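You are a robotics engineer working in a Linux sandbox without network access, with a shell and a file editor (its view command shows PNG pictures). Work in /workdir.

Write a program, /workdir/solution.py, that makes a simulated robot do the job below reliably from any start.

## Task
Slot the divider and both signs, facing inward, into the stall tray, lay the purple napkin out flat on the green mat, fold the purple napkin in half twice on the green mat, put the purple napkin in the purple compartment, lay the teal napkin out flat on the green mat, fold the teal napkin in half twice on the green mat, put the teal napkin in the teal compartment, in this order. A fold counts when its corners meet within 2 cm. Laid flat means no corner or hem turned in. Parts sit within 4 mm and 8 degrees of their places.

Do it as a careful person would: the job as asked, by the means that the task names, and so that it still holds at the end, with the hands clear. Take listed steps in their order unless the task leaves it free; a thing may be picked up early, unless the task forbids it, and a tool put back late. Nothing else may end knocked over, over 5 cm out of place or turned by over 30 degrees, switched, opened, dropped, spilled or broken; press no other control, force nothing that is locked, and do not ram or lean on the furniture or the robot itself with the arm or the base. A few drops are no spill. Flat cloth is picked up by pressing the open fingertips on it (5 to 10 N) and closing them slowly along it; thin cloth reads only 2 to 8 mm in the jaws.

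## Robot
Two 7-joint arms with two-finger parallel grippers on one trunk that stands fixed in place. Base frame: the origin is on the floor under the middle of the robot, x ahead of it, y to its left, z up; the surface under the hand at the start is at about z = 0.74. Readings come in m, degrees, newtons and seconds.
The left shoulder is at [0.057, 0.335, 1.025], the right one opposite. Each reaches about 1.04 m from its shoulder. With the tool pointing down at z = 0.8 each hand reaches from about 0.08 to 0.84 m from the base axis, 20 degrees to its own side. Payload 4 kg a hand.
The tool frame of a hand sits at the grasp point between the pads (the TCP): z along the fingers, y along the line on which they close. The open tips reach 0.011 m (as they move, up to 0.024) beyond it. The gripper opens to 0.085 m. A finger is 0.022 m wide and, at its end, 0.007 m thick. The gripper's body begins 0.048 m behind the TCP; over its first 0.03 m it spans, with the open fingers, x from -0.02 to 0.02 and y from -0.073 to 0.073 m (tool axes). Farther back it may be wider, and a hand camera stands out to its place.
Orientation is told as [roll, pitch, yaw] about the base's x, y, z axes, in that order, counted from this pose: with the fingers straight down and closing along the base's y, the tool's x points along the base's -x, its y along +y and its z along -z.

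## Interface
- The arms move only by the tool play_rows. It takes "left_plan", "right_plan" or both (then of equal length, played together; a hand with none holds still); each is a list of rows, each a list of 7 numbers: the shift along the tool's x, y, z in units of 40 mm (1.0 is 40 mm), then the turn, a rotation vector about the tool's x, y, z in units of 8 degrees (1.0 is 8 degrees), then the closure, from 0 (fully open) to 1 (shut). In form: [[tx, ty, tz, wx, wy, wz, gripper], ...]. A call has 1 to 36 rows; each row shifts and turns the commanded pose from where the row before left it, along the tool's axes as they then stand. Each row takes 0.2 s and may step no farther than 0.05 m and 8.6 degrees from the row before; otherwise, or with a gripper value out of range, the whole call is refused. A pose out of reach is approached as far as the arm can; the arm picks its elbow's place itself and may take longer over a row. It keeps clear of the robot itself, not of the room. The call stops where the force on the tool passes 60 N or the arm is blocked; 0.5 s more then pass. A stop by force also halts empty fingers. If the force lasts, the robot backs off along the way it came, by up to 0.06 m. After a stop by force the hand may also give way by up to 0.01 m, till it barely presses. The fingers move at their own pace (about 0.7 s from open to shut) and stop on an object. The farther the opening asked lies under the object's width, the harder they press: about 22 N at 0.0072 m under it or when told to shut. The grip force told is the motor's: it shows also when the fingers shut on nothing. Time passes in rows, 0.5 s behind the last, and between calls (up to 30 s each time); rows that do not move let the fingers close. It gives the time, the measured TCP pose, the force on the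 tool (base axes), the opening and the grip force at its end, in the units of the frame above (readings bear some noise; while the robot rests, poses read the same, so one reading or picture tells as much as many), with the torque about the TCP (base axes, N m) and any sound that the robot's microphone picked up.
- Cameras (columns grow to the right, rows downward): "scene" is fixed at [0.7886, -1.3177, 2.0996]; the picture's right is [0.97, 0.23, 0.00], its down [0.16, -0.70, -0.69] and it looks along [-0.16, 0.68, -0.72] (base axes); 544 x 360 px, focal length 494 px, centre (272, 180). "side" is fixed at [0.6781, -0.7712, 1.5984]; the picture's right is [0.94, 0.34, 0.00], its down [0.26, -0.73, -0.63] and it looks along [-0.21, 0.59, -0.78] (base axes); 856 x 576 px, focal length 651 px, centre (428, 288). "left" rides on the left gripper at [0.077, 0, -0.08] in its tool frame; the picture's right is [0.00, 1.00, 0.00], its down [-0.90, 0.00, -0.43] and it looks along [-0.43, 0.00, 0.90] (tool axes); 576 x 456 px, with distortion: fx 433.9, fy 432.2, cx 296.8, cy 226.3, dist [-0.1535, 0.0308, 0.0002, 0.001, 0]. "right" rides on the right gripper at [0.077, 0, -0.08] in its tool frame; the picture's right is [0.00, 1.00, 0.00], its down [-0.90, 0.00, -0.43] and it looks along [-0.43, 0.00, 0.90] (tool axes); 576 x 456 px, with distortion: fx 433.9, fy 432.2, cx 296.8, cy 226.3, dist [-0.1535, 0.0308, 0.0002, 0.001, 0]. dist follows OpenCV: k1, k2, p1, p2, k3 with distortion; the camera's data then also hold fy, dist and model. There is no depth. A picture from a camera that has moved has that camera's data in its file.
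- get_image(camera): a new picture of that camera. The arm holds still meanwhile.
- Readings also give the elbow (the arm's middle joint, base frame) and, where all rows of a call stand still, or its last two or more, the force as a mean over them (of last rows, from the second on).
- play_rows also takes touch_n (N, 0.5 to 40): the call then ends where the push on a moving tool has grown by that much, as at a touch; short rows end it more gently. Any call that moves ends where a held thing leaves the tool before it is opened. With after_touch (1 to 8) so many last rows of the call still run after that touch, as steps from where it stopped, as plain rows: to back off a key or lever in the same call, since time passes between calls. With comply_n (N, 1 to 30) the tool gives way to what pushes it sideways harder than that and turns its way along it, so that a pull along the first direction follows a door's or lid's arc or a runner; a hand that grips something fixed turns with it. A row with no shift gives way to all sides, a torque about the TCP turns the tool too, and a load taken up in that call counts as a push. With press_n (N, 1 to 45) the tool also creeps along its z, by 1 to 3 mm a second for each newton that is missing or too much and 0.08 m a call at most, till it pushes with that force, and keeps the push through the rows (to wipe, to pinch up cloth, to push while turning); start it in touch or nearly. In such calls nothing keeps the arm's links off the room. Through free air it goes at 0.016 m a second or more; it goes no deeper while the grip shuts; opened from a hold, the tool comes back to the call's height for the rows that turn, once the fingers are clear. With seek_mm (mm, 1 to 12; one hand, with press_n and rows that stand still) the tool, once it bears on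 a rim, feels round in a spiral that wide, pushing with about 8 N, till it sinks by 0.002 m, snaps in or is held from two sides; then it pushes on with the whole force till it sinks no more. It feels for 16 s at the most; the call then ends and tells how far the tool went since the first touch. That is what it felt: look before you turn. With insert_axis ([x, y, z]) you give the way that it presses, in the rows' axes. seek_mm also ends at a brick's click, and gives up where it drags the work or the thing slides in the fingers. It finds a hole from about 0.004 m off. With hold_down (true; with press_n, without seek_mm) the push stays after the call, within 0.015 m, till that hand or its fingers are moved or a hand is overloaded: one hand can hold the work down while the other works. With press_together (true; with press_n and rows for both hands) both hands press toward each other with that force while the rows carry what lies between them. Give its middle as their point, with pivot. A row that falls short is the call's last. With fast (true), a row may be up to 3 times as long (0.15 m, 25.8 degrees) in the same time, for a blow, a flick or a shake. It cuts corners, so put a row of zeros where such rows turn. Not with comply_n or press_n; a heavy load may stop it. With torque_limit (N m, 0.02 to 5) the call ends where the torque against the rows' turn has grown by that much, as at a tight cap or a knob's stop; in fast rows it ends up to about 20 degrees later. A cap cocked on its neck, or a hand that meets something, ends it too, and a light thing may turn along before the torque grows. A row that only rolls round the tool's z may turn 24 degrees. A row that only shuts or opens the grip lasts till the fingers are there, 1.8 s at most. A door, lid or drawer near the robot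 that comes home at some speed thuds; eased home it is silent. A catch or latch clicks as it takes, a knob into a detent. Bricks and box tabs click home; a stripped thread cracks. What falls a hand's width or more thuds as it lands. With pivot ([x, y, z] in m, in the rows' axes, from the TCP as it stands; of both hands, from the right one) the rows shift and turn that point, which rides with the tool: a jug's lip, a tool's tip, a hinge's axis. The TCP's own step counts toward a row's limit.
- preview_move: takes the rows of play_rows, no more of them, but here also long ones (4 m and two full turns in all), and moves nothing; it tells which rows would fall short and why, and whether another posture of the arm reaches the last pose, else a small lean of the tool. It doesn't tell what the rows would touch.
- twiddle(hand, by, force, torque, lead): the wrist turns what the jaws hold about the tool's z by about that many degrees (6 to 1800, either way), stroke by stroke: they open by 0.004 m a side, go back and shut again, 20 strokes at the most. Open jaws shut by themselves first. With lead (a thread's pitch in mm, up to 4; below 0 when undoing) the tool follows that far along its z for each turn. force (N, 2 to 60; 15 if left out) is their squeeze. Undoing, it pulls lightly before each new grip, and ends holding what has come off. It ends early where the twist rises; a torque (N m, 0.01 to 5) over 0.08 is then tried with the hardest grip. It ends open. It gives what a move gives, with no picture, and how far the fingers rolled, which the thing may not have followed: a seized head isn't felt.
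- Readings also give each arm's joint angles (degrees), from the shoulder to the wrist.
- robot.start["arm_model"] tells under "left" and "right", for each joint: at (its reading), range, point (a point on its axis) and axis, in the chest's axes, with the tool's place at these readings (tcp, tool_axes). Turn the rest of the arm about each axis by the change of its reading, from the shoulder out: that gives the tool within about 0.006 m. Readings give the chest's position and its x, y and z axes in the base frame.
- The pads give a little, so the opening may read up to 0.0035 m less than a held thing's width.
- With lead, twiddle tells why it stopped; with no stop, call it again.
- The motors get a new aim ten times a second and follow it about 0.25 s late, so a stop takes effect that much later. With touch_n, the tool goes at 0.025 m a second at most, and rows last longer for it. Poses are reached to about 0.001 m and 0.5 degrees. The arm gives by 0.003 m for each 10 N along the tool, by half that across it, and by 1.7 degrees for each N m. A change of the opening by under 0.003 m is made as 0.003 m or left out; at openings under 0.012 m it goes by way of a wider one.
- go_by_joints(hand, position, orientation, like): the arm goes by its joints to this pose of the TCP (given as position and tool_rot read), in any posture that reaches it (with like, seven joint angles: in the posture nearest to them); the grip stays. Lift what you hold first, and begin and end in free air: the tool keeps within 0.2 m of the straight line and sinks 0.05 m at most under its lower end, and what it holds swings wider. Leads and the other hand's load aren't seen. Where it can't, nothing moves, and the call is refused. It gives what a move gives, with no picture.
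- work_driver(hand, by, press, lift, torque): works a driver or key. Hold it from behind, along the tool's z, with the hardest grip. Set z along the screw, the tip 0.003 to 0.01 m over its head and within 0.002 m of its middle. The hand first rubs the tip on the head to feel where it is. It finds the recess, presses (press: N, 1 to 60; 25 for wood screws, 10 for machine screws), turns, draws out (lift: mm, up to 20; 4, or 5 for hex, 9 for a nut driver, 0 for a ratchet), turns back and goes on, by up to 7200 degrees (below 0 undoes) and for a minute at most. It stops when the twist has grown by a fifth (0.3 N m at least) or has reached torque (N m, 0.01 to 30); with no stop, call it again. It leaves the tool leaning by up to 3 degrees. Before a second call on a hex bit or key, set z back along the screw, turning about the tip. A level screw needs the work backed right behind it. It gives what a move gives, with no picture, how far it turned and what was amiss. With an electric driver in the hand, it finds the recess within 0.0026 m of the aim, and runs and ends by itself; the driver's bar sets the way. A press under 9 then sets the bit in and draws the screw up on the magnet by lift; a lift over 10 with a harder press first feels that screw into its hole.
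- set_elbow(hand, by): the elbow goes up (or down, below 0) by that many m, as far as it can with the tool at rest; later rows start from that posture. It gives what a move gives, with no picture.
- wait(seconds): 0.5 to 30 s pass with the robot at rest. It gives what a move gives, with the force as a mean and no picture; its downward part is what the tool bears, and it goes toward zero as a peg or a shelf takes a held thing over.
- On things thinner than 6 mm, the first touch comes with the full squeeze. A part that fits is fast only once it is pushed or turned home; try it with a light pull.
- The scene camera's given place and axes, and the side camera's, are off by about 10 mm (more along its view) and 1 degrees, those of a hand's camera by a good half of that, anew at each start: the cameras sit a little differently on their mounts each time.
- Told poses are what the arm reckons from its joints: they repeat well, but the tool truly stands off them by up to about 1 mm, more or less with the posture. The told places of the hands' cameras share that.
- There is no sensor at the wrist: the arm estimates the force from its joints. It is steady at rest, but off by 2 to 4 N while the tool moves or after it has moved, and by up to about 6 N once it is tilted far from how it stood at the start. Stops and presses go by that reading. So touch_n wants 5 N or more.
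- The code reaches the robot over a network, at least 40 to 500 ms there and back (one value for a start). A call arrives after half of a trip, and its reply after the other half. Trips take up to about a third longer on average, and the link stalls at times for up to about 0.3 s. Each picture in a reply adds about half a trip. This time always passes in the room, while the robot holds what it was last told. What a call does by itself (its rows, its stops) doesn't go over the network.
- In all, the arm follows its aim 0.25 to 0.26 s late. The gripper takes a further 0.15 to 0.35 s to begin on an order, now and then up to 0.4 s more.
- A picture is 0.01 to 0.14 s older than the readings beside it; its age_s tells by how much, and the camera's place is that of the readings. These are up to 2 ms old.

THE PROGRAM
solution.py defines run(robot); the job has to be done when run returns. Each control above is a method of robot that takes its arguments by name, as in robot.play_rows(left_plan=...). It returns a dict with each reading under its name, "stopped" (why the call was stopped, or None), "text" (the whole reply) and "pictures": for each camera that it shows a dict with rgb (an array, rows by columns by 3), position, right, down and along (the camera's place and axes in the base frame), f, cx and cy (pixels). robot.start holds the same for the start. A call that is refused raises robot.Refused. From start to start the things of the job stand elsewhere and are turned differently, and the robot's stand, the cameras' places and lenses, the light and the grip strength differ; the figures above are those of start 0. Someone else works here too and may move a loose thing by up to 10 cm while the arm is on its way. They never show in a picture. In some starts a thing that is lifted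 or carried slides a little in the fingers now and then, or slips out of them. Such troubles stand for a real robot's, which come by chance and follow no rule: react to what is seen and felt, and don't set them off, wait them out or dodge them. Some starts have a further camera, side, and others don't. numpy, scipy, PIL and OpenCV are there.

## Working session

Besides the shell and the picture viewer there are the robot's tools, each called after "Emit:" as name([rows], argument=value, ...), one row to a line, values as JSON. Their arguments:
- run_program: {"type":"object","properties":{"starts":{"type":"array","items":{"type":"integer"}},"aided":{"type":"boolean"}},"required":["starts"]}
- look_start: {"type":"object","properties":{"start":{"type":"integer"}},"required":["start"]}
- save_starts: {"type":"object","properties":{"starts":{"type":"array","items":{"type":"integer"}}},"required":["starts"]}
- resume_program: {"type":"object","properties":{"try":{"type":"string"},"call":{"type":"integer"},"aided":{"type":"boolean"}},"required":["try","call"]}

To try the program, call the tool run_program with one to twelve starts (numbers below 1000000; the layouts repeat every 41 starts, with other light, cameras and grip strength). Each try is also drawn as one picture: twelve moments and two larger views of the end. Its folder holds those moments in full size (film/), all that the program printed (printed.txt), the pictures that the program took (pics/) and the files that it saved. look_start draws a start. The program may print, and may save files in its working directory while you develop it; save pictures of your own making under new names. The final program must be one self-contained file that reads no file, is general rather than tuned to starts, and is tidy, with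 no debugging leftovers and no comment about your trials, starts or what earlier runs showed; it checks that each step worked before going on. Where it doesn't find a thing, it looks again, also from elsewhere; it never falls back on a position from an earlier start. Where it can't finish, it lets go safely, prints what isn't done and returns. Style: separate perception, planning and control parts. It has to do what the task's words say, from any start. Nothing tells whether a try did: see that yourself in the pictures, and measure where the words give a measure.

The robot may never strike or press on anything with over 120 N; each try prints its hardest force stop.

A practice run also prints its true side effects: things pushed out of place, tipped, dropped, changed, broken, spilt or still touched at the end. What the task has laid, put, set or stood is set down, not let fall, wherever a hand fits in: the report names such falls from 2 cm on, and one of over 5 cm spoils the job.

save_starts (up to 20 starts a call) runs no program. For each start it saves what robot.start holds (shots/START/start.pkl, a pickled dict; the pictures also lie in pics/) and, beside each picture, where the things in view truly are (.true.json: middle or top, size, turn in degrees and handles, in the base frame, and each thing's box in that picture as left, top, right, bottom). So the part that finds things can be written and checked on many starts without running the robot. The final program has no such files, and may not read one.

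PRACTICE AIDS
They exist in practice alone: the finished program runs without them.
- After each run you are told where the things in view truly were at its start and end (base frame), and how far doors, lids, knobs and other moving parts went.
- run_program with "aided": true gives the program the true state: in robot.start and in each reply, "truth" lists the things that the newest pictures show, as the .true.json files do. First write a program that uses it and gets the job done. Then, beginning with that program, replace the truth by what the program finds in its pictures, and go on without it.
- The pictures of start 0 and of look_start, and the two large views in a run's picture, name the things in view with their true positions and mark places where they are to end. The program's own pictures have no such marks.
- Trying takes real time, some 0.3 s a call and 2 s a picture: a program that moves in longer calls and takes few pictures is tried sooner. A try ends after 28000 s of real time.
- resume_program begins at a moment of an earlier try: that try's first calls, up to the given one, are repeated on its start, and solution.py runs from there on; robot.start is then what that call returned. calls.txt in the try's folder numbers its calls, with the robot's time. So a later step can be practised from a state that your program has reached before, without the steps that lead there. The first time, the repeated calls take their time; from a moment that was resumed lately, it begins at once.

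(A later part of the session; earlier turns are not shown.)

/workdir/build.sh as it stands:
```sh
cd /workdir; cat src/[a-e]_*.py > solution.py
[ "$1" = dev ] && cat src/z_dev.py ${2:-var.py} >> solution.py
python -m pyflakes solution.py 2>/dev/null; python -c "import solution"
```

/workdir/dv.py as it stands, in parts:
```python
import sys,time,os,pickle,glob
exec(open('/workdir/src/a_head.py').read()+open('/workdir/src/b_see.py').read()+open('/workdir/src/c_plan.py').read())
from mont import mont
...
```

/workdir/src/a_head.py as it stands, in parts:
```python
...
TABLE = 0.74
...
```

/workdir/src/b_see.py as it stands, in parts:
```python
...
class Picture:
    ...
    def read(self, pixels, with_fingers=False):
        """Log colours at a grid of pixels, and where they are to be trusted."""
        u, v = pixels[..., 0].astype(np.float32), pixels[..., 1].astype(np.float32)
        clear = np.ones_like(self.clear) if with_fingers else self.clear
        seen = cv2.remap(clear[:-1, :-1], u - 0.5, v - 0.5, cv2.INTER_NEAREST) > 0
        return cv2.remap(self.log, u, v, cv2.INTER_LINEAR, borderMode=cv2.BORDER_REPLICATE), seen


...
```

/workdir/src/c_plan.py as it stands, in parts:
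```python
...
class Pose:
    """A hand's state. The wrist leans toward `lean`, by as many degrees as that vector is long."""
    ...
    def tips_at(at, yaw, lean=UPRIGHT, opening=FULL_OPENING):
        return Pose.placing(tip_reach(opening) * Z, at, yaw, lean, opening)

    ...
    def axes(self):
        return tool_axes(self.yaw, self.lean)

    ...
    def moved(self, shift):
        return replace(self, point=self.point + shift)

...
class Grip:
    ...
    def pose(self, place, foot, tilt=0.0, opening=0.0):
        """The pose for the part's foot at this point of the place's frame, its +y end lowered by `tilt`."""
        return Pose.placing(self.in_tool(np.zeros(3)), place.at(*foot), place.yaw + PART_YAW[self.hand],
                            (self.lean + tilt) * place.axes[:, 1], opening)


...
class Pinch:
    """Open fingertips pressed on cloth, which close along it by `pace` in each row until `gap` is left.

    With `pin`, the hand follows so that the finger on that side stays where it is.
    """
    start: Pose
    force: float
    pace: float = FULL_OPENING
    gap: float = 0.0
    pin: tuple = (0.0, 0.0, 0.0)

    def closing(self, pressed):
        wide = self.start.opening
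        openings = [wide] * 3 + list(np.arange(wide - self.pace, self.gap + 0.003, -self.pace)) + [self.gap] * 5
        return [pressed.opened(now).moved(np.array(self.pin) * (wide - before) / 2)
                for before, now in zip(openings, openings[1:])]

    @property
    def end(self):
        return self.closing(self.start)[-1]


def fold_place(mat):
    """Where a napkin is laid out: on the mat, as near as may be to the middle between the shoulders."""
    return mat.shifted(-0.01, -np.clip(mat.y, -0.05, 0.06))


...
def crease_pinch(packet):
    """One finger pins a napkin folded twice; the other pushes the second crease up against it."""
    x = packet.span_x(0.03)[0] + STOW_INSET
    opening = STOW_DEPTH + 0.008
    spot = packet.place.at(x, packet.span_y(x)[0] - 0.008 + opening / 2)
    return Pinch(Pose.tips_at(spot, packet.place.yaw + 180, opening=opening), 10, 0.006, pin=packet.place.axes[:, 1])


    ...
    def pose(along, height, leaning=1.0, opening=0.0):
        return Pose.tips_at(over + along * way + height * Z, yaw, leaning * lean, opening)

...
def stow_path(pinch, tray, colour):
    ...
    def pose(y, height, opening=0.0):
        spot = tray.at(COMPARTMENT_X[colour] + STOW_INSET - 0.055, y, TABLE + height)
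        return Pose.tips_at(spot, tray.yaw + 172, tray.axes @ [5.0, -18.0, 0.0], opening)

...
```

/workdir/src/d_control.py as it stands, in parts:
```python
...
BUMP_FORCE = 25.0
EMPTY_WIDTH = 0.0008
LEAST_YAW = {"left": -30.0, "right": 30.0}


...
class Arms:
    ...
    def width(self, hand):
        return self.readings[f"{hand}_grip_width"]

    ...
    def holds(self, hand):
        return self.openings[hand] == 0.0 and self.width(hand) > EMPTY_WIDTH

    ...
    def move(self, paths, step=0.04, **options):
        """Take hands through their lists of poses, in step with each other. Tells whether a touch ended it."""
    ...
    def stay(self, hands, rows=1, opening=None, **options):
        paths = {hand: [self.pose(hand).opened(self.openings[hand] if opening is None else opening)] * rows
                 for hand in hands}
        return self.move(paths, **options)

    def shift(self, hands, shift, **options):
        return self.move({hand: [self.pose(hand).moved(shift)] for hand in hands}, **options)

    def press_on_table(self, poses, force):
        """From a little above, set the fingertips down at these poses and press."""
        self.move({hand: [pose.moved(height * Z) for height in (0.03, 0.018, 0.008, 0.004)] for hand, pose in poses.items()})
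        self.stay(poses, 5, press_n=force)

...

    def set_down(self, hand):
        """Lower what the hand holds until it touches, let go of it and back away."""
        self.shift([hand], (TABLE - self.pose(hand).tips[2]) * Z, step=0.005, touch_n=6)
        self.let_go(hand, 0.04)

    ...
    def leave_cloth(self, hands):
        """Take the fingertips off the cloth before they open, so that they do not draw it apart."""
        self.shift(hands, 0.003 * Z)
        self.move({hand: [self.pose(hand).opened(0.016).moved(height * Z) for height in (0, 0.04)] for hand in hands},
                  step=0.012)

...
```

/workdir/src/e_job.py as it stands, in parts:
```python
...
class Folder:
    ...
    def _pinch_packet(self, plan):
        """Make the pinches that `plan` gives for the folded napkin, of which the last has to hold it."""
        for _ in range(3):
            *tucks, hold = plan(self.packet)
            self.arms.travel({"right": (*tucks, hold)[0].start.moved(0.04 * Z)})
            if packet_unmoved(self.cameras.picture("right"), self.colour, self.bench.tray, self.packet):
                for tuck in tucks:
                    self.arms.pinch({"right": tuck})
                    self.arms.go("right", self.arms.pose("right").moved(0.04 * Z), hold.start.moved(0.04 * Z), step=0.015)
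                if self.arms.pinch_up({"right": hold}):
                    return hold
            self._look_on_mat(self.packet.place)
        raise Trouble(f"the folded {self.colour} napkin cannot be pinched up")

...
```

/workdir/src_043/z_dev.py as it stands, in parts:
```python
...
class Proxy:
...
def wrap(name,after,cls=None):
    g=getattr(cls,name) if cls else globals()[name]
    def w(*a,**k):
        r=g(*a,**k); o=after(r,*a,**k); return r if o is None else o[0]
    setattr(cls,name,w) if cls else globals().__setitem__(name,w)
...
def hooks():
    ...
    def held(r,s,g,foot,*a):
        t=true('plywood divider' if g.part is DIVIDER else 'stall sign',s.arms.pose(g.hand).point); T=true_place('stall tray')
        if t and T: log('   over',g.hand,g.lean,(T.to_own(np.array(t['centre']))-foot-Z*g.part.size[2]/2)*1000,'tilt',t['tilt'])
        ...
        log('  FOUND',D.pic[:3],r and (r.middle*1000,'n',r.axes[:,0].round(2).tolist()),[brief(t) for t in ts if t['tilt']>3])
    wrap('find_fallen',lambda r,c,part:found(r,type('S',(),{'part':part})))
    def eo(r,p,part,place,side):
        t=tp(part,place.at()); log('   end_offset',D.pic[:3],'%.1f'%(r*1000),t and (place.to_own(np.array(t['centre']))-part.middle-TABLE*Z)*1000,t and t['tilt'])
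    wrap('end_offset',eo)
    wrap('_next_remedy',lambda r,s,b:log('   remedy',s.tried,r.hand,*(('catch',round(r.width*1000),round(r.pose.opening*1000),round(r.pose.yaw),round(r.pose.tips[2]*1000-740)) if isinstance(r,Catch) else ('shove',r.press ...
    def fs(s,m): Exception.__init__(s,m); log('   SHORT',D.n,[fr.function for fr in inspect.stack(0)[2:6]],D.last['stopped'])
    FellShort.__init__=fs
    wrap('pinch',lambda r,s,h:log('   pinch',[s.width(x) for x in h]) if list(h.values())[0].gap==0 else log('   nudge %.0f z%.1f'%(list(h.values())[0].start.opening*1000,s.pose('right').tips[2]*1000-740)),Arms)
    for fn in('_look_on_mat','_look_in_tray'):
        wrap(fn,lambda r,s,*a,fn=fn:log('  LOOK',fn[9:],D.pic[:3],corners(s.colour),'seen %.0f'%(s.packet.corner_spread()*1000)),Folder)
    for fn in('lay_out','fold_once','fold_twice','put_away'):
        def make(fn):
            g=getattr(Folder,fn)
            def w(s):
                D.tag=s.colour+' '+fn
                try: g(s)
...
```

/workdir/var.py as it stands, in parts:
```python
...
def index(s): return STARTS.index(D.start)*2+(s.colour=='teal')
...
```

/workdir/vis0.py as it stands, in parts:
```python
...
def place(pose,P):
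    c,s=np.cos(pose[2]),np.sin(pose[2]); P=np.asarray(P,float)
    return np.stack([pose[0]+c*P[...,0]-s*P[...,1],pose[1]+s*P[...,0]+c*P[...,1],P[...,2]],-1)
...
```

View /workdir/m.png

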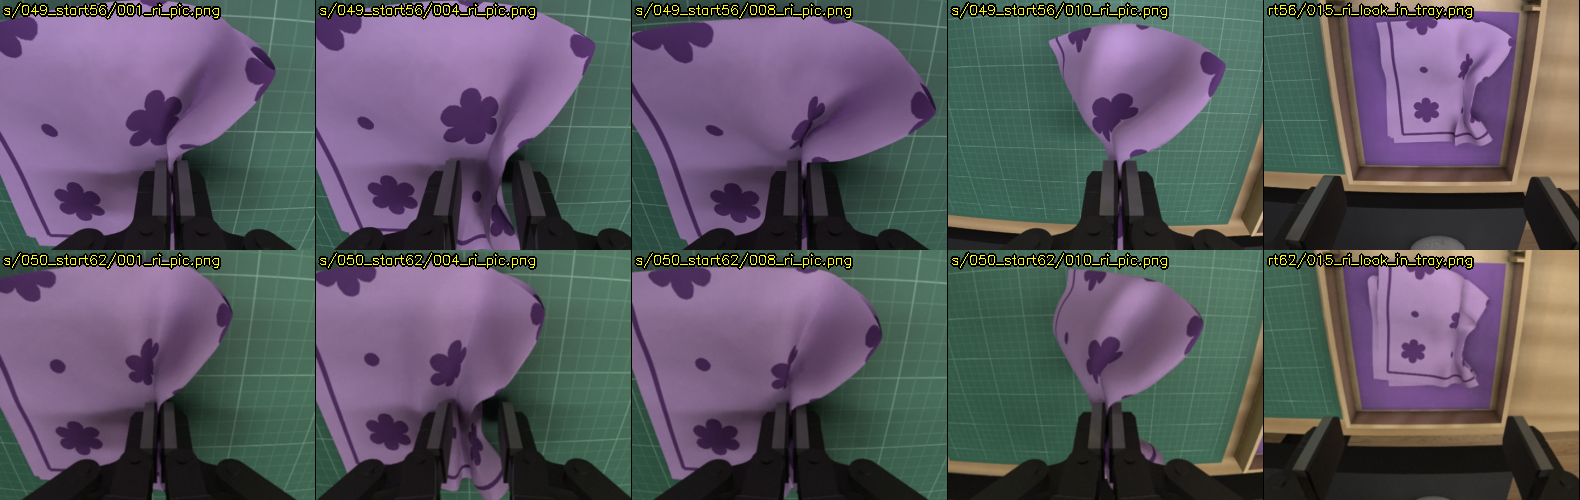

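```bash
cd /workdir; python - <<'E'
p='src/c_plan.py'; s=open(p).read()
s=s.replace('''    With `pin`, the hand follows so that the finger on that side stays where it is.
    """''','''    With `pin`, the hand follows so that the finger on that side stays where it is. A hold that is narrower
    than `all_layers` calls for a second bite, which takes in `extra` more of the cloth.
    """''')
s=s.replace('''    pin: tuple = (0.0, 0.0, 0.0)

''','''    pin: tuple = (0.0, 0.0, 0.0)
    all_layers: float = 0.0
    extra: float = 0.0

''')
s=s.replace('''        return self.closing(self.start)[-1]

''','''        return self.closing(self.start)[-1]

    def second_bite(self):
        start = Pose.tips_at(self.end.tips * [1, 1, 0] + TABLE * Z + 0.001 * self.pin, self.start.yaw, opening=0.026)
        return replace(self, start=start, extra=0.008)

''')
s=s.replace('''10, 0.006, pin=packet.place.axes[:, 1])''','''10, 0.006,
                 pin=packet.place.axes[:, 1], all_layers=0.0018)''')
s=s.replace('''STOW_INSET - 0.055, y, TABLE + height)''','''STOW_INSET - 0.055, y + pinch.extra, TABLE + height)''')
open(p,'w').write(s)
p='src/d_control.py'; s=open(p).read()
i=s.index('    def press_on_table'); j=s.index('    def set_down')
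s=s[:i]+'''    def press_on_table(self, poses, force, heights=APPROACH):
        """By way of these heights, set the fingertips down at the poses and press."""
        self.move({hand: [pose.moved(height * Z) for height in heights] for hand, pose in poses.items()})
        self.stay(poses, 5, press_n=force)

    def pinch(self, pinches, heights=APPROACH):
        """Press the fingertips on cloth and close them along it."""
        force = max(pinch.force for pinch in pinches.values())
        self.press_on_table({hand: pinch.start for hand, pinch in pinches.items()}, force, heights)
        self.move({hand: pinch.closing(self.pose(hand)) for hand, pinch in pinches.items()}, press_n=force)

    def pinch_up(self, pinches):
        """The pinches by which all hands hold the cloth a little way up. If one does not, they put it back: None."""
        self.pinch(pinches)
        again = {hand: pinch.second_bite() for hand, pinch in pinches.items()
                 if self.holds(hand) and self.width(hand) < pinch.all_layers}
        if again:
            self.shift(again, 0.006 * Z)
            self.pinch(again, heights=(0.006, 0.006, 0.006, 0.006, 0.006, 0.003))
        if all(map(self.holds, pinches)):
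            self.shift(pinches, 0.03 * Z, step=0.015)
            if all(map(self.holds, pinches)):
                return {**pinches, **again}
            self.shift(pinches, -0.023 * Z, step=0.01)
        self.leave_cloth(pinches)
        return None

'''+s[j:]
s=s.replace('''EMPTY_WIDTH = 0.0008
''','''EMPTY_WIDTH = 0.0008
APPROACH = (0.03, 0.018, 0.008, 0.004)
''')
open(p,'w').write(s)
p='src/e_job.py'; s=open(p).read()
s=s.replace('''                if self.arms.pinch_up({"right": hold}):
                    return hold
''','''                held = self.arms.pinch_up({"right": hold})
                if held:
                    return held["right"]
''')
open(p,'w').write(s)
p='src/z_dev.py'; s=open(p).read()
s=s.replace("wrap('pinch',lambda r,s,h:","wrap('pinch',lambda r,s,h,**k:")
open(p,'w').write(s)
E
cat vc.py v41.py > var.py; ./build.sh dev; sed -n 40,70p runs/045_start62/log.txt; cat cl.py
```

```text
[388]   LOOK mat 180 (-4,-2,3) (0,-4,0) (0,2,0) (4,3,2) top 30 open 0.23 GAP 10 seen 4
[388] FOLD_TWICE teal jg=12
[392]    fit_tray 182_ri [-1.3  1.8 -0. ] 
[396]   LOOK mat 184 (-4,-2,3) (0,-4,0) (0,2,0) (4,3,2) top 30 open 0.23 GAP 10 seen 4
[405]    pinch [0.002]
[420]   LOOK tray 196 (-16,-5,6) (27,-8,5) (-10,5,8) (-1,8,11) top 41 open 0.19 GAP 44 seen 16
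[434]    nudge 60 z4.9
[440]   LOOK tray 204 (-12,1,7) (28,-3,5) (-12,0,6) (-3,2,6) top 35 open 0.19 GAP 41 seen 6
[450]   LOOK tray 211 (-15,0,7) (29,-5,6) (-12,0,5) (-3,7,5) top 34 open 0.19 GAP 45 seen 23
[450] PUT_AWAY teal jg=12
[452] END real 2086
import glob,re,sys,os
n=sys.argv[1] if len(sys.argv)>1 else sorted(os.listdir('runs'))[-1][:3]; full=len(sys.argv)>2
rows=[]
for r in sorted(glob.glob(f'runs/{n}_*')):
    cur=['']; txt=open(r+'/log.txt').read(); last=None; f1=True
    for l in txt.splitlines():
        l=re.sub(r'^\[ *\d+\] +','',l)
        if l.startswith('LAY_OUT'): cur=[' '.join(l.split()[2:])+' '+r[9:].replace('start','s')+l[8]]; rows.append(cur); f1=True
        elif l.startswith('pinch'): cur.append('w'+','.join('%.1f'%(float(x)*1000) for x in re.findall(r'[\d.]+',l)))
        elif l.startswith('nudge') and not l.startswith('nudge 30'): cur.append('>'+l.split()[1]+(l.split()[2] if float(l.split()[2][1:])>9 else ''))
        elif l.startswith('FOLD_ONCE'): f1=False; cur.append('|')
        elif l.startswith('FOLD_TWICE'): cur.append('|')
        elif l.startswith(('LOOK','snap')):
            g=re.search(r'GAP (\d+)',l); g=int(g.group(1)) if g else -1; seen=l.split()[-1] if 'seen' in l else l.split()[1]
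            if f1: cur.append('F1 %d'%g)
            elif (g,l.split()[1])!=last or cur[-1]!='|': cur.append('G%d[%s]'%(g,seen)+(''.join(re.findall(r'\([-\d,]+\)',l)) if g>20 or full else ''))
            last=(g,l.split()[1])
        elif l.startswith(('TROUBLE','packet_unm','REACH','stop')): cur.append('!'+l[:60])
    if 'Error' in txt: print(r,txt[-500:])
    p=open(r+'/printed.txt').read()[:90]
    if p.strip(): print(r,p)
for c in sorted(rows): print(' '.join(c))
```

Emit:
run_program(starts=[67,68,69,70,71,72,73,74,75,76,77,78], aided=true)

```text
start 67: the program ran to its end; ended at 531 s after 290 calls; force stops 0; side effects: none; picture: runs/051_start67/film.png
truly, at the start (base frame, m): plywood divider middle [0.71, -0.046, 0.767], turned -89.0 degrees; stall sign middle [0.665, 0.001, 0.776], turned -89.0 degrees; stall sign middle [0.666, -0.095, 0.776], turned -89.0 degrees; purple napkin middle [0.42, 0.34, 0.74], its own corners [[0.28, 0.48, 0.74], [0.28, 0.2, 0.74], [0.56, 0.2, 0.74], [0.56, 0.48, 0.74]], 100% lying open; green mat top [0.45, 0.015, 0.74], turned -90.0 degrees; purple compartment top [0.381, -0.32, 0.745], turned -90.0 degrees; teal napkin middle [0.72, 0.34, 0.74], its own corners [[0.58, 0.48, 0.74], [0.58, 0.2, 0.74], [0.86, 0.2, 0.74], [0.86, 0.48, 0.74]], 100% lying open; teal compartment top [0.572, -0.32, 0.745], turned -90.0 degrees; sign block middle [0.688, -0.046, 0.75], turned -89.0 degrees; stall tray middle [0.485, -0.32, 0.757], turned -90.0 degrees
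truly, at the end (base frame, m): plywood divider middle [0.475, -0.318, 0.767], turned -90.0 degrees; stall sign middle [0.679, -0.27, 0.79], turned -91.0 degrees; stall sign middle [0.678, -0.366, 0.79], turned -90.0 degrees; purple napkin middle [0.389, -0.324, 0.751], its own corners [[0.324, -0.27, 0.748], [0.327, -0.276, 0.746], [0.324, -0.265, 0.751], [0.33, -0.266, 0.75]], 21% lying open; green mat top [0.45, 0.015, 0.74], turned -90.0 degrees; purple compartment top [0.38, -0.317, 0.745], turned -90.0 degrees; teal napkin middle [0.581, -0.326, 0.751], its own corners [[0.517, -0.271, 0.747], [0.517, -0.275, 0.745], [0.519, -0.266, 0.756], [0.521, -0.27, 0.756]], 22% lying open; teal compartment top [0.571, -0.318, 0.745], turned -90.0 degrees; stall tray middle [0.485, -0.317, 0.757], turned -90.0 degrees

start 68: the program ran to its end; ended at 608 s after 288 calls; force stops 0; side effects: none; picture: runs/051_start68/film.png
truly, at the start (base frame, m): plywood divider middle [0.659, 0.002, 0.767], turned -93.0 degrees; stall sign middle [0.617, 0.053, 0.776], turned -93.0 degrees; stall sign middle [0.612, -0.043, 0.776], turned -93.0 degrees; purple napkin middle [0.37, 0.39, 0.74], its own corners [[0.23, 0.53, 0.74], [0.23, 0.25, 0.74], [0.51, 0.25, 0.74], [0.51, 0.53, 0.74]], 100% lying open; green mat top [0.4, 0.065, 0.74], turned -90.0 degrees; purple compartment top [0.33, -0.27, 0.745], turned -90.0 degrees; teal napkin middle [0.67, 0.39, 0.74], its own corners [[0.53, 0.53, 0.74], [0.53, 0.25, 0.74], [0.81, 0.25, 0.74], [0.81, 0.53, 0.74]], 100% lying open; teal compartment top [0.521, -0.27, 0.745], turned -90.0 degrees; stall tray middle [0.435, -0.27, 0.757], turned -90.0 degrees
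truly, at the end (base frame, m): plywood divider middle [0.426, -0.27, 0.767], turned -90.0 degrees; stall sign middle [0.629, -0.222, 0.79], turned -90.0 degrees; stall sign middle [0.629, -0.318, 0.79], turned -90.0 degrees; purple napkin middle [0.341, -0.279, 0.75], its own corners [[0.276, -0.222, 0.752], [0.277, -0.226, 0.745], [0.281, -0.218, 0.756], [0.286, -0.218, 0.754]], 20% lying open; green mat top [0.4, 0.065, 0.74], turned -90.0 degrees; purple compartment top [0.33, -0.27, 0.745], turned -90.0 degrees; teal napkin middle [0.534, -0.282, 0.75], its own corners [[0.468, -0.22, 0.747], [0.478, -0.224, 0.745], [0.476, -0.215, 0.746], [0.475, -0.214, 0.746]], 22% lying open; teal compartment top [0.521, -0.27, 0.745], turned -90.0 degrees; stall tray middle [0.435, -0.27, 0.757], turned -90.0 degrees

start 69: the program ran to its end; ended at 789 s after 344 calls; force stops 0; side effects: none; picture: runs/051_start69/film.png
truly, at the start (base frame, m): plywood divider middle [0.718, -0.052, 0.767], turned -95.0 degrees; stall sign middle [0.678, -0.001, 0.776], turned -95.0 degrees; stall sign middle [0.67, -0.096, 0.776], turned -95.0 degrees; purple napkin middle [0.397, 0.333, 0.74], its own corners [[0.253, 0.469, 0.74], [0.261, 0.189, 0.74], [0.541, 0.197, 0.74], [0.533, 0.477, 0.74]], 100% lying open; green mat top [0.45, 0.015, 0.74], turned -90.0 degrees; purple compartment top [0.38, -0.32, 0.745], turned -90.0 degrees; teal napkin middle [0.72, 0.34, 0.74], its own corners [[0.58, 0.48, 0.74], [0.58, 0.2, 0.74], [0.86, 0.2, 0.74], [0.86, 0.48, 0.74]], 100% lying open; teal compartment top [0.571, -0.32, 0.745], turned -90.0 degrees; sign block middle [0.696, -0.05, 0.75], turned -95.0 degrees; stall tray middle [0.485, -0.32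, 0.757], turned -90.0 degrees
truly, at the end (base frame, m): plywood divider middle [0.475, -0.315, 0.767], turned -90.0 degrees; stall sign middle [0.678, -0.267, 0.79], turned -90.0 degrees; stall sign middle [0.678, -0.363, 0.79], turned -90.0 degrees; purple napkin middle [0.386, -0.32, 0.751], its own corners [[0.318, -0.266, 0.749], [0.328, -0.267, 0.745], [0.326, -0.265, 0.745], [0.324, -0.268, 0.747]], 21% lying open; green mat top [0.45, 0.015, 0.74], turned -90.0 degrees; purple compartment top [0.38, -0.314, 0.745], turned -90.0 degrees; teal napkin middle [0.578, -0.321, 0.75], its own corners [[0.52, -0.263, 0.751], [0.52, -0.263, 0.745], [0.516, -0.256, 0.752], [0.524, -0.264, 0.754]], 20% lying open; teal compartment top [0.571, -0.315, 0.745], turned -90.0 degrees; stall tray middle [0.484, -0.314, 0.757], turned -90.0 degrees

start 70: the program ran to its end; ended at 521 s after 282 calls; force stops 0; side effects: none; picture: runs/051_start70/film.png
truly, at the start (base frame, m): plywood divider middle [0.662, 0.005, 0.767], turned -90.0 degrees; stall sign middle [0.618, 0.053, 0.776], turned -90.0 degrees; stall sign middle [0.618, -0.043, 0.776], turned -90.0 degrees; purple napkin middle [0.37, 0.39, 0.74], its own corners [[0.23, 0.53, 0.74], [0.23, 0.25, 0.74], [0.51, 0.25, 0.74], [0.51, 0.53, 0.74]], 100% lying open; green mat top [0.4, 0.065, 0.74], turned -90.0 degrees; purple compartment top [0.33, -0.27, 0.745], turned -90.0 degrees; teal napkin middle [0.67, 0.39, 0.74], its own corners [[0.53, 0.53, 0.74], [0.53, 0.25, 0.74], [0.81, 0.25, 0.74], [0.81, 0.53, 0.74]], 100% lying open; teal compartment top [0.521, -0.27, 0.745], turned -90.0 degrees; stall tray middle [0.435, -0.27, 0.757], turned -90.0 degrees
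truly, at the end (base frame, m): plywood divider middle [0.426, -0.269, 0.767], turned -90.0 degrees; stall sign middle [0.629, -0.221, 0.79], turned -90.0 degrees; stall sign middle [0.629, -0.317, 0.79], turned -90.0 degrees; purple napkin middle [0.339, -0.277, 0.752], its own corners [[0.273, -0.226, 0.747], [0.275, -0.224, 0.745], [0.271, -0.219, 0.746], [0.278, -0.221, 0.746]], 20% lying open; green mat top [0.4, 0.065, 0.74], turned -90.0 degrees; purple compartment top [0.33, -0.268, 0.745], turned -90.0 degrees; teal napkin middle [0.532, -0.28, 0.75], its own corners [[0.464, -0.223, 0.747], [0.469, -0.22, 0.745], [0.466, -0.217, 0.746], [0.472, -0.219, 0.746]], 21% lying open; teal compartment top [0.521, -0.269, 0.745], turned -90.0 degrees; stall tray middle [0.435, -0.268, 0.757], turned -90.0 degrees

start 71: the program ran to its end; ended at 533 s after 283 calls; force stops 0; side effects: none; picture: runs/051_start71/film.png
truly, at the start (base frame, m): plywood divider middle [0.662, -0.095, 0.767], turned -90.0 degrees; stall sign middle [0.618, -0.047, 0.776], turned -90.0 degrees; stall sign middle [0.618, -0.143, 0.776], turned -90.0 degrees; purple napkin middle [0.37, 0.29, 0.74], its own corners [[0.23, 0.43, 0.74], [0.23, 0.15, 0.74], [0.51, 0.15, 0.74], [0.51, 0.43, 0.74]], 100% lying open; green mat top [0.4, -0.035, 0.74], turned -90.0 degrees; purple compartment top [0.331, -0.37, 0.745], turned -90.0 degrees; teal napkin middle [0.67, 0.29, 0.74], its own corners [[0.53, 0.43, 0.74], [0.53, 0.15, 0.74], [0.81, 0.15, 0.74], [0.81, 0.43, 0.74]], 100% lying open; teal compartment top [0.522, -0.37, 0.745], turned -90.0 degrees; stall tray middle [0.435, -0.37, 0.757], turned -90.0 degrees; sign block middle [0.64, -0.095,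 0.75], turned -90.0 degrees
truly, at the end (base frame, m): plywood divider middle [0.426, -0.37, 0.767], turned -90.0 degrees; stall sign middle [0.629, -0.32, 0.79], turned -90.0 degrees; stall sign middle [0.629, -0.416, 0.79], turned -89.0 degrees; purple napkin middle [0.341, -0.38, 0.75], its own corners [[0.275, -0.323, 0.755], [0.281, -0.323, 0.745], [0.281, -0.317, 0.753], [0.28, -0.325, 0.75]], 21% lying open; green mat top [0.4, -0.035, 0.74], turned -90.0 degrees; purple compartment top [0.33, -0.369, 0.745], turned -90.0 degrees; teal napkin middle [0.53, -0.379, 0.749], its own corners [[0.462, -0.323, 0.747], [0.473, -0.318, 0.745], [0.46, -0.321, 0.746], [0.467, -0.321, 0.746]], 22% lying open; teal compartment top [0.521, -0.369, 0.745], turned -90.0 degrees; stall tray middle [0.435, -0.369, 0.757], turned -90.0 degrees

start 72: the program ran to its end; ended at 616 s after 291 calls; force stops 0; side effects: none; picture: runs/051_start72/film.png
truly, at the start (base frame, m): plywood divider middle [0.662, 0.005, 0.767], turned -90.0 degrees; stall sign middle [0.618, 0.053, 0.776], turned -90.0 degrees; stall sign middle [0.618, -0.043, 0.776], turned -90.0 degrees; purple napkin middle [0.37, 0.39, 0.74], its own corners [[0.23, 0.53, 0.74], [0.23, 0.25, 0.74], [0.51, 0.25, 0.74], [0.51, 0.53, 0.74]], 100% lying open; green mat top [0.4, 0.065, 0.74], turned -90.0 degrees; purple compartment top [0.331, -0.27, 0.745], turned -90.0 degrees; teal napkin middle [0.67, 0.39, 0.74], its own corners [[0.53, 0.53, 0.74], [0.53, 0.25, 0.74], [0.81, 0.25, 0.74], [0.81, 0.53, 0.74]], 100% lying open; teal compartment top [0.522, -0.27, 0.745], turned -90.0 degrees; stall tray middle [0.435, -0.27, 0.757], turned -90.0 degrees
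truly, at the end (base frame, m): plywood divider middle [0.426, -0.27, 0.767], turned -90.0 degrees; stall sign middle [0.629, -0.221, 0.79], turned -90.0 degrees; stall sign middle [0.629, -0.318, 0.79], turned -89.0 degrees; purple napkin middle [0.342, -0.26, 0.759], its own corners [[0.275, -0.217, 0.745], [0.288, -0.215, 0.745], [0.334, -0.178, 0.759], [0.325, -0.178, 0.758]], 19% lying open; green mat top [0.4, 0.065, 0.74], turned -90.0 degrees; purple compartment top [0.331, -0.27, 0.745], turned -90.0 degrees; teal napkin middle [0.53, -0.281, 0.752], its own corners [[0.467, -0.224, 0.758], [0.473, -0.234, 0.746], [0.472, -0.229, 0.749], [0.47, -0.224, 0.755]], 18% lying open; teal compartment top [0.522, -0.27, 0.745], turned -90.0 degrees; stall tray middle [0.435, -0.27, 0.757], turned -90.0 degrees

start 73: the program ran to its end; ended at 556 s after 287 calls; force stops 0; side effects: none; picture: runs/051_start73/film.png
truly, at the start (base frame, m): plywood divider middle [0.662, -0.095, 0.767], turned -90.0 degrees; stall sign middle [0.618, -0.047, 0.776], turned -90.0 degrees; stall sign middle [0.618, -0.143, 0.776], turned -90.0 degrees; purple napkin middle [0.37, 0.29, 0.74], its own corners [[0.23, 0.43, 0.74], [0.23, 0.15, 0.74], [0.51, 0.15, 0.74], [0.51, 0.43, 0.74]], 100% lying open; green mat top [0.4, -0.035, 0.74], turned -90.0 degrees; purple compartment top [0.331, -0.37, 0.745], turned -90.0 degrees; teal napkin middle [0.67, 0.29, 0.74], its own corners [[0.53, 0.43, 0.74], [0.53, 0.15, 0.74], [0.81, 0.15, 0.74], [0.81, 0.43, 0.74]], 100% lying open; teal compartment top [0.522, -0.37, 0.745], turned -90.0 degrees; stall tray middle [0.435, -0.37, 0.757], turned -90.0 degrees; sign block middle [0.64, -0.095, 0.75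], turned -90.0 degrees
truly, at the end (base frame, m): plywood divider middle [0.427, -0.37, 0.767], turned -90.0 degrees; stall sign middle [0.629, -0.322, 0.79], turned -90.0 degrees; stall sign middle [0.629, -0.418, 0.79], turned -90.0 degrees; purple napkin middle [0.344, -0.379, 0.75], its own corners [[0.28, -0.319, 0.749], [0.283, -0.323, 0.745], [0.285, -0.312, 0.752], [0.286, -0.319, 0.752]], 21% lying open; green mat top [0.4, -0.035, 0.74], turned -90.0 degrees; purple compartment top [0.331, -0.37, 0.745], turned -90.0 degrees; teal napkin middle [0.534, -0.379, 0.75], its own corners [[0.469, -0.323, 0.76], [0.471, -0.323, 0.745], [0.473, -0.32, 0.745], [0.473, -0.323, 0.75]], 21% lying open; teal compartment top [0.522, -0.37, 0.745], turned -90.0 degrees; stall tray middle [0.435, -0.37, 0.757], turned -90.0 degrees

start 74: the program ran to its end; ended at 532 s after 287 calls; force stops 0; side effects: none; picture: runs/051_start74/film.png
truly, at the start (base frame, m): plywood divider middle [0.662, -0.095, 0.767], turned -90.0 degrees; stall sign middle [0.618, -0.047, 0.776], turned -90.0 degrees; stall sign middle [0.618, -0.143, 0.776], turned -90.0 degrees; purple napkin middle [0.37, 0.29, 0.74], its own corners [[0.23, 0.43, 0.74], [0.23, 0.15, 0.74], [0.51, 0.15, 0.74], [0.51, 0.43, 0.74]], 100% lying open; green mat top [0.4, -0.035, 0.74], turned -90.0 degrees; purple compartment top [0.331, -0.37, 0.745], turned -90.0 degrees; teal napkin middle [0.67, 0.29, 0.74], its own corners [[0.53, 0.43, 0.74], [0.53, 0.15, 0.74], [0.81, 0.15, 0.74], [0.81, 0.43, 0.74]], 100% lying open; teal compartment top [0.522, -0.37, 0.745], turned -90.0 degrees; stall tray middle [0.435, -0.37, 0.757], turned -90.0 degrees; sign block middle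 [0.64, -0.095, 0.75], turned -90.0 degrees
truly, at the end (base frame, m): plywood divider middle [0.426, -0.368, 0.767], turned -90.0 degrees; stall sign middle [0.628, -0.32, 0.79], turned -90.0 degrees; stall sign middle [0.628, -0.416, 0.79], turned -90.0 degrees; purple napkin middle [0.34, -0.37, 0.753], its own corners [[0.276, -0.319, 0.754], [0.285, -0.319, 0.745], [0.287, -0.311, 0.754], [0.282, -0.317, 0.747]], 18% lying open; green mat top [0.4, -0.035, 0.74], turned -90.0 degrees; purple compartment top [0.33, -0.367, 0.745], turned -90.0 degrees; teal napkin middle [0.534, -0.377, 0.751], its own corners [[0.458, -0.336, 0.749], [0.476, -0.328, 0.745], [0.458, -0.331, 0.746], [0.469, -0.327, 0.745]], 21% lying open; teal compartment top [0.521, -0.367, 0.745], turned -90.0 degrees; stall tray middle [0.435, -0.367, 0.757], turned -90.0 degrees

start 75: the program ran to its end; ended at 1081 s after 637 calls; force stops 0; side effects: none; picture: runs/051_start75/film.png
truly, at the start (base frame, m): plywood divider middle [0.662, -0.095, 0.767], turned -90.0 degrees; stall sign middle [0.618, -0.047, 0.776], turned -90.0 degrees; stall sign middle [0.618, -0.143, 0.776], turned -90.0 degrees; purple napkin middle [0.37, 0.29, 0.74], its own corners [[0.23, 0.43, 0.74], [0.23, 0.15, 0.74], [0.51, 0.15, 0.74], [0.51, 0.43, 0.74]], 100% lying open; green mat top [0.4, -0.035, 0.74], turned -90.0 degrees; purple compartment top [0.33, -0.37, 0.745], turned -90.0 degrees; teal napkin middle [0.67, 0.29, 0.74], its own corners [[0.53, 0.43, 0.74], [0.53, 0.15, 0.74], [0.81, 0.15, 0.74], [0.81, 0.43, 0.74]], 100% lying open; teal compartment top [0.521, -0.37, 0.745], turned -90.0 degrees; sign block middle [0.64, -0.095, 0.75], turned -90.0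 degrees; stall tray middle [0.435, -0.37, 0.757], turned -90.0 degrees
truly, at the end (base frame, m): plywood divider middle [0.504, 0.186, 0.762], turned -90.0 degrees; stall sign middle [0.618, -0.047, 0.776], turned -90.0 degrees; stall sign middle [0.618, -0.143, 0.776], turned -90.0 degrees; purple napkin middle [0.37, 0.291, 0.74], its own corners [[0.229, 0.43, 0.74], [0.231, 0.15, 0.74], [0.511, 0.152, 0.74], [0.509, 0.432, 0.74]], 100% lying open; green mat top [0.4, -0.035, 0.74], turned -90.0 degrees; purple compartment top [0.33, -0.37, 0.745], turned -90.0 degrees; teal napkin middle [0.67, 0.29, 0.74], its own corners [[0.53, 0.43, 0.74], [0.53, 0.15, 0.74], [0.81, 0.15, 0.74], [0.81, 0.43, 0.74]], 100% lying open; teal compartment top [0.521, -0.37, 0.745], turned -90.0 degrees; stall tray middle [0.435, -0.37, 0.757], turned -90.0 degrees

start 76: the program ran to its end; ended at 584 s after 311 calls; force stops 0; side effects: none; picture: runs/051_start76/film.png
truly, at the start (base frame, m): plywood divider middle [0.662, -0.095, 0.767], turned -90.0 degrees; stall sign middle [0.618, -0.047, 0.776], turned -90.0 degrees; stall sign middle [0.618, -0.143, 0.776], turned -90.0 degrees; purple napkin middle [0.37, 0.29, 0.74], its own corners [[0.23, 0.43, 0.74], [0.23, 0.15, 0.74], [0.51, 0.15, 0.74], [0.51, 0.43, 0.74]], 100% lying open; green mat top [0.4, -0.035, 0.74], turned -90.0 degrees; purple compartment top [0.33, -0.37, 0.745], turned -90.0 degrees; teal napkin middle [0.67, 0.29, 0.74], its own corners [[0.53, 0.43, 0.74], [0.53, 0.15, 0.74], [0.81, 0.15, 0.74], [0.81, 0.43, 0.74]], 100% lying open; teal compartment top [0.521, -0.37, 0.745], turned -90.0 degrees; stall tray middle [0.435, -0.37, 0.757], turned -90.0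 degrees
truly, at the end (base frame, m): plywood divider middle [0.426, -0.367, 0.767], turned -90.0 degrees; stall sign middle [0.629, -0.32, 0.79], turned -90.0 degrees; stall sign middle [0.629, -0.416, 0.79], turned -90.0 degrees; purple napkin middle [0.345, -0.378, 0.753], its own corners [[0.275, -0.329, 0.769], [0.311, -0.327, 0.747], [0.278, -0.33, 0.752], [0.287, -0.325, 0.762]], 19% lying open; green mat top [0.4, -0.035, 0.74], turned -90.0 degrees; purple compartment top [0.33, -0.366, 0.745], turned -90.0 degrees; teal napkin middle [0.533, -0.378, 0.752], its own corners [[0.465, -0.33, 0.749], [0.479, -0.331, 0.745], [0.472, -0.326, 0.749], [0.475, -0.325, 0.747]], 18% lying open; teal compartment top [0.521, -0.367, 0.745], turned -90.0 degrees; stall tray middle [0.435, -0.367, 0.757], turned -90.0 degrees

start 77: the program ran to its end; ended at 650 s after 301 calls; force stops 0; side effects: none; picture: runs/051_start77/film.png
truly, at the start (base frame, m): plywood divider middle [0.662, -0.095, 0.767], turned -90.0 degrees; stall sign middle [0.618, -0.047, 0.776], turned -90.0 degrees; stall sign middle [0.618, -0.143, 0.776], turned -90.0 degrees; purple napkin middle [0.37, 0.29, 0.74], its own corners [[0.23, 0.43, 0.74], [0.23, 0.15, 0.74], [0.51, 0.15, 0.74], [0.51, 0.43, 0.74]], 100% lying open; green mat top [0.4, -0.035, 0.74], turned -90.0 degrees; purple compartment top [0.331, -0.37, 0.745], turned -90.0 degrees; teal napkin middle [0.67, 0.29, 0.74], its own corners [[0.53, 0.43, 0.74], [0.53, 0.15, 0.74], [0.81, 0.15, 0.74], [0.81, 0.43, 0.74]], 100% lying open; teal compartment top [0.522, -0.37, 0.745], turned -90.0 degrees; stall tray middle [0.435, -0.37, 0.757], turned -90.0 degrees; sign block middle [0.64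, -0.095, 0.75], turned -90.0 degrees
truly, at the end (base frame, m): plywood divider middle [0.425, -0.369, 0.767], turned -90.0 degrees; stall sign middle [0.628, -0.32, 0.79], turned -90.0 degrees; stall sign middle [0.628, -0.416, 0.79], turned -89.0 degrees; purple napkin middle [0.338, -0.378, 0.753], its own corners [[0.277, -0.324, 0.748], [0.285, -0.331, 0.745], [0.278, -0.324, 0.745], [0.281, -0.325, 0.746]], 19% lying open; purple compartment top [0.33, -0.369, 0.745], turned -90.0 degrees; teal napkin middle [0.526, -0.374, 0.751], its own corners [[0.458, -0.327, 0.749], [0.472, -0.324, 0.746], [0.463, -0.317, 0.745], [0.463, -0.329, 0.748]], 19% lying open; teal compartment top [0.521, -0.368, 0.745], turned -90.0 degrees; stall tray middle [0.434, -0.368, 0.757], turned -90.0 degrees

start 78: the program ran to its end; ended at 545 s after 294 calls; force stops 0; side effects: none; picture: runs/051_start78/film.png
truly, at the start (base frame, m): plywood divider middle [0.662, -0.095, 0.767], turned -90.0 degrees; stall sign middle [0.618, -0.047, 0.776], turned -90.0 degrees; stall sign middle [0.618, -0.143, 0.776], turned -90.0 degrees; purple napkin middle [0.37, 0.29, 0.74], its own corners [[0.23, 0.43, 0.74], [0.23, 0.15, 0.74], [0.51, 0.15, 0.74], [0.51, 0.43, 0.74]], 100% lying open; green mat top [0.4, -0.035, 0.74], turned -90.0 degrees; purple compartment top [0.331, -0.37, 0.745], turned -90.0 degrees; teal napkin middle [0.67, 0.29, 0.74], its own corners [[0.53, 0.43, 0.74], [0.53, 0.15, 0.74], [0.81, 0.15, 0.74], [0.81, 0.43, 0.74]], 100% lying open; teal compartment top [0.522, -0.37, 0.745], turned -90.0 degrees; stall tray middle [0.435, -0.37, 0.757], turned -90.0 degrees; sign block middle [0.64, -0.095, 0.75], turned -90.0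 degrees
truly, at the end (base frame, m): plywood divider middle [0.426, -0.368, 0.767], turned -90.0 degrees; stall sign middle [0.629, -0.32, 0.79], turned -90.0 degrees; stall sign middle [0.629, -0.417, 0.79], turned -90.0 degrees; purple napkin middle [0.341, -0.375, 0.751], its own corners [[0.282, -0.318, 0.745], [0.283, -0.314, 0.745], [0.287, -0.309, 0.745], [0.288, -0.315, 0.751]], 21% lying open; green mat top [0.4, -0.035, 0.74], turned -90.0 degrees; purple compartment top [0.331, -0.368, 0.745], turned -90.0 degrees; teal napkin middle [0.534, -0.374, 0.752], its own corners [[0.469, -0.317, 0.757], [0.474, -0.323, 0.752], [0.473, -0.313, 0.745], [0.472, -0.317, 0.756]], 21% lying open; teal compartment top [0.522, -0.368, 0.745], turned -90.0 degrees; stall tray middle [0.435, -0.368, 0.757], turned -90.0 degrees
```

```bash
cd /workdir; python cl.py 051; cut -c1-230 runs/051_start75/log.txt | head -70; grep -n -A22 "FOLD_TWICE purple" runs/051_start72/log.txt | cut -c1-200 | head -16; grep -A14 "FOLD_TWICE purple" runs/051_start76/log.txt | cut -c1-200
```

```text
 s67p w1.5,1.5 F1 3 | w2.4 G8[8] | w2.1 G22[19](-9,-10,5)(0,1,5)(1,5,5)(8,4,6) >60 G12[7]
 s67t w1.5,1.5 F1 1 | w2.1 G16[15] | w2.1 G16[16] >60 G14[8]
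 s68p w1.5,2.1 F1 4 | w2.5 G7[6] | w2.1 G13[16] >60 G15[2] !stop 224 stopped in row 2 (left hand): the held thing left t
 s68t w2.5,2.1 F1 9 | w2.5 G19[13] | w2.5 G10[11]
 s69p w2.0,1.6 F1 1 | w2.4 G10[11] | w2.0 G15[14] >60 G10[8]
 s69t w1.6,1.6 F1 1 | w2.8 G11[11] | w2.0 G12[15] !stop 338 stopped in row 11 (right hand): the held thing left >60 G11[6]
 s70p w2.0,1.7 F1 5 | w2.4 G10[8] | w1.7 w2.0 G7[9]
 s70t w1.7,1.7 F1 2 | w2.4 G7[8] | w2.0 G8[8]
 s71p w2.0,1.6 F1 4 | w2.0 G10[11] | w2.0 G11[13] >60 G11[4]
 s71t w2.0,2.0 F1 1 | w2.0 G13[7] | w2.0 G13[4]
 s72p w1.5,1.5 F1 4 | w1.9 G14[9] | w1.5 w1.5 G72[3](-30,-19,5)(-17,-17,5)(28,19,19)(19,19,18)
 s72t w1.9,1.9 F1 3 | w1.9 G13[12] | w1.5 w1.9 G14[12] >60 G16[1]
 s73p w1.6,1.6 F1 1 | w2.3 G8[9] | w2.0 G11[13] >60 G13[10]
 s73t w2.0,2.0 F1 5 | w2.3 G14[16] | w2.0 G12[13] >60 G15[1]
 s74p w2.7,1.9 F1 4 | w1.9 G10[11] | w1.5 w1.9 G32[33](-11,-11,7)(-2,-6,5)(10,13,5)(4,4,6) >60 G13[10]
 s74t w1.5,1.5 F1 1 | w2.3 G17[18] >60 G12[4] | w1.9 G20[5]
 s76p w1.6,2.0 F1 1 | w2.0 G22[23](-2,-2,1)(-3,-5,0)(-6,-3,1)(11,10,1) >60 G14[13] | w1.6 w2.0 G42[3](-12,-1,29)(23,0,7)(-9,-2,12)(0,2,22)
 s76t w1.6,2.0 F1 1 | w2.0 G26[27](-9,-7,1)(3,-1,0)(-5,-1,1)(11,9,1) >60 G19[5] | w1.6 w2.0 G18[21] >60 G14[4]
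 s77p w1.5,2.1 F1 1 | w2.1 G7[4] | w1.5 w2.1 G20[20] >60 G11[7]
 s77t w2.1,1.5 F1 3 | w2.1 G10[12] | w1.5 w2.1 G16[17] >60 G13[7]
 s78p w2.7,1.9 F1 1 | w2.3 G13[14] | w1.9 G11[13] >60 G10[12]
 s78t w1.9,1.9 F1 2 | w2.3 G20[21] >60 G12[12] | w1.9 G21[22](-5,-4,12)(2,-4,5)(5,12,6)(0,-2,8) >60 G13[4]
[ 35] cal (array([-0.2,  3.4,  7.9]), array([-0.1,  0.5, -0.1]), array([-0.3,  0.3,  0. ]))
[ 57] cal (array([-1. , -1.8,  1.4]), array([-0.2,  0. , -0.7]), array([ 0.1, -0. ,  0. ]))
[ 61]    find_tray 028_sc [105. 620.   0.] BAD
[ 67]    find_tray 030_ri [100. 610.   0.] BAD
[ 67]    fit_tray 030_ri [ 93.5 605.6   0. ] BAD
[ 70]    fit_block 033_ri [ 0.4 -0.1 -0. ] 
[ 90]    find_tray 043_ri [103.5 610.6   0. ] BAD
[ 90]    fit_tray 043_ri [ 93.8 605.6   0.1] BAD
[ 93]    fit_block 045_ri [ 0.2 -0.1  0. ] 
[109]    over right -8 [ 94. 608.  -0.] tilt 3
[111]    lower to 772 short -1.1 [-2.1, -0.1, -0.1]
[113]    lower to 763 short -0.8 [-1.5, -1.9, 0.0]
[116]    lower to 735 short 5.2 [-4.0, 1.2, 6.2]
[122]    find_tray 068_ri [103.8 610.6   0.1] BAD
[122]    fit_tray 068_ri [ 94.1 605.5   0.1] BAD
[122]    divider_rise 068_ri [28.7 28.4]
[123]    find_tray 070_ri [ 99.1 610.5   0.1] BAD
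[123]    fit_tray 070_ri [ 94.1 605.4   0.1] BAD
[123]    divider_rise 070_ri [25.5 25. ]
[141]   FOUND 078 None []
[155]    find_tray 080_ri [ 99.1 610.4   0.1] BAD
[155]    fit_tray 080_ri [ 93.9 605.7   0.1] BAD
[158]    fit_block 082_ri [ 0.5 -0.   0. ] 
[172]    find_tray 093_ri [ 98.9 610.7   0.1] BAD
[172]    fit_tray 093_ri [ 94.  605.5   0.1] BAD
[175]    fit_block 095_ri [0.2 0.2 0. ] 
[188]    find_tray 106_ri [104.  610.5   0.1] BAD
[188]    fit_tray 106_ri [ 94.  605.6   0.1] BAD
[191]    fit_block 108_ri [ 0.4 -0.   0. ] 
[204]    find_tray 119_ri [ 99.  610.6   0.1] BAD
[204]    fit_tray 119_ri [ 94.1 605.6   0.1] BAD
[207]    fit_block 121_ri [0.4 0.  0. ] 
[218] PRINT Trying again: the divider cannot be gripped.
[229]    find_tray 136_ri [ 99.1 610.6   0.1] BAD
[229]    fit_tray 136_ri [ 94.  605.6   0.1] BAD
[229]    divider_rise 136_ri [18.  18.2]
[230]    find_tray 138_ri [104.  610.6   0.1] BAD
[230]    fit_tray 138_ri [ 94.2 605.5   0.1] BAD
[230]    divider_rise 138_ri [24.1 23.8]
[248]   FOUND 146 (array([521.5, 235.6, 763.9]), 'n', [1.0, -0.0, -0.0]) []
[248]    remedy 1 left catch 4 28 270 28
[276]    close left True w 4.0 of 4.0 lean [ 0.1 -0.   0. ] tips z 7.1
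[284]    stop 154 stopped in row 7 (left hand): the held thing left the tool; the comman
[297]    find_tray 160_ri [ 99.2 610.5   0.1] BAD
[297]    fit_tray 160_ri [ 93.7 605.8   0.1] BAD
[307]    on mat 163 (array([ 402.3, -126.2,   89.9]), np.False_) (array([ 402., -126.,  742.]), 'yaw', 180.0, 'tilt', 90, [0.74, 0.744])
[318]    close left True w 44.1 of 44.0 lean [0. 0. 0.] tips z -2.8
[321]    stop 169 stopped in row 5 (left hand): the held thing left the tool; the comman
[323] PRINT Trying again: the divider has slipped out of the fingers.
[336]    find_tray 177_ri [103.7 610.8   0.1] BAD
[336]    fit_tray 177_ri [ 93.8 605.7   0. ] BAD
[336]    divider_rise 177_ri [25.5 25.4]
[337]    find_tray 179_ri [103.8 610.7   0. ] BAD
[337]    fit_tray 179_ri [ 94.2 605.6   0.1] BAD
[337]    divider_rise 179_ri [26.1 25.6]
[355]   FOUND 187 (array([ 387.4, -140.6,  742.1]), 'n', [-0.0, 0.03, -1.0]) [(array([ 387., -140.,  742.]), 'yaw', 165.0, 'tilt', 90, [0.74, 0.744])]
[369]    find_tray 189_ri [ 99.2 610.6   0.1] BAD
[369]    fit_tray 189_ri [ 93.9 605.7   0. ] BAD
[379]    on mat 192 (array([ 387.2, -140. ,   75.4]), np.False_) (array([ 387., -140.,  742.]), 'yaw', 165.0, 'tilt', 90, [0.74, 0.744])
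[388]    close left True w 44.1 of 44.0 lean [0. 0. 0.] tips z -2.4
[424]    end_offset 215 0.2 [-0.1 -1.  -0. ] 180
[428]    REACH 216 ['travel', '_carry'] 4.2, 39.0] right_elbow: [0.3201, -0.0131, 1.122] right hand out of reach, approached as far as the arm can: row 12 (row 12: joint 4 at its end (1 is at the shoulder); short by 0.012 m and 0.
[428]    SHORT 216 ['travel', '_carry', '_hover', 'w'] None
[428] PRINT Trying again: the right hand does not get to where it is sent.
[439]    REACH 222 ['go', 'regroup'] 4.0, 38.8] right_elbow: [0.3168, -0.0149, 1.131] right hand out of reach, approached as far as the arm can: row 2 (row 2: joint 4 at its end (1 is at the shoulder); short by 0.04 m and 0.0 degr
[439]    SHORT 222 ['go', 'regroup', 'fit', 'w'] None
[450]    find_tray 226_ri [ 98.9 610.7   0. ] BAD
[450]    fit_tray 226_ri [ 94.5 605.9  -0.1] BAD
[450]    divider_rise 226_ri [21.8 33.6]
[452]    find_tray 228_ri [ 99.5 610.9  -0.1] BAD
44:[368] FOLD_TWICE purple 
45-[372]    fit_tray 186_ri [-0.6  0.7  0.2] 
46-[376]   LOOK mat 188 (-4,-4,1) (0,-2,0) (-1,2,1) (6,4,1) top 28 open 0.25 GAP 14 seen 8
47-[387]    pinch [0.0015]
48-[395]    pinch [0.0015]
49-[411]   LOOK tray 204 (-30,-19,5) (-17,-17,5) (28,19,19) (19,19,18) top 66 open 0.19 GAP 72 seen 3
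50-[411] PUT_AWAY purple 
51-[420]    fit_napkin 210_le [-0.  -0.3  0.1] 
52-[440]    fit_napkin 218_le [ 0.3 -1.4  0.1] 
53-[460]    fit_napkin 226_le [ 0.3 -0.7  0.1] 
54-[460] LAY_OUT teal 
55-[463]    mid 0.1
56-[467]    mid -0.1
57-[481]    pinch [0.0019, 0.0019]
58-[505]   LOOK mat 245 (2,141,1) (-2,-139,1) (0,-141,0) (0,139,0) top 9 open 0.52 GAP 3 seen 5
59-[505] FOLD_ONCE teal 
[357] FOLD_TWICE purple 
[360]    fit_tray 200_ri [ 0.4  1.  -0.2] 
[364]   LOOK mat 202 (-5,0,7) (5,-2,0) (-6,-2,0) (6,4,5) top 27 open 0.25 GAP 14 seen 12
[373]    pinch [0.0016]
[381]    pinch [0.002]
[395]   LOOK tray 218 (-12,-1,29) (23,0,7) (-9,-2,12) (0,2,22) top 38 open 0.19 GAP 42 seen 3
[395] PUT_AWAY purple 
[401]    fit_napkin 222_le [0.1 1.1 0.2] 
[418]    fit_napkin 230_le [0.4 0.5 0.1] 
[434]    fit_napkin 238_le [0.2 1.4 0.1] 
[434] LAY_OUT teal 
[436]    mid 0.5
[440]    mid -0.2
[451]    pinch [0.0016, 0.002]
[473]   LOOK mat 257 (-2,140,1) (3,-140,1) (2,-140,0) (-3,140,0) top 9 open 0.52 GAP 1 seen 2
```

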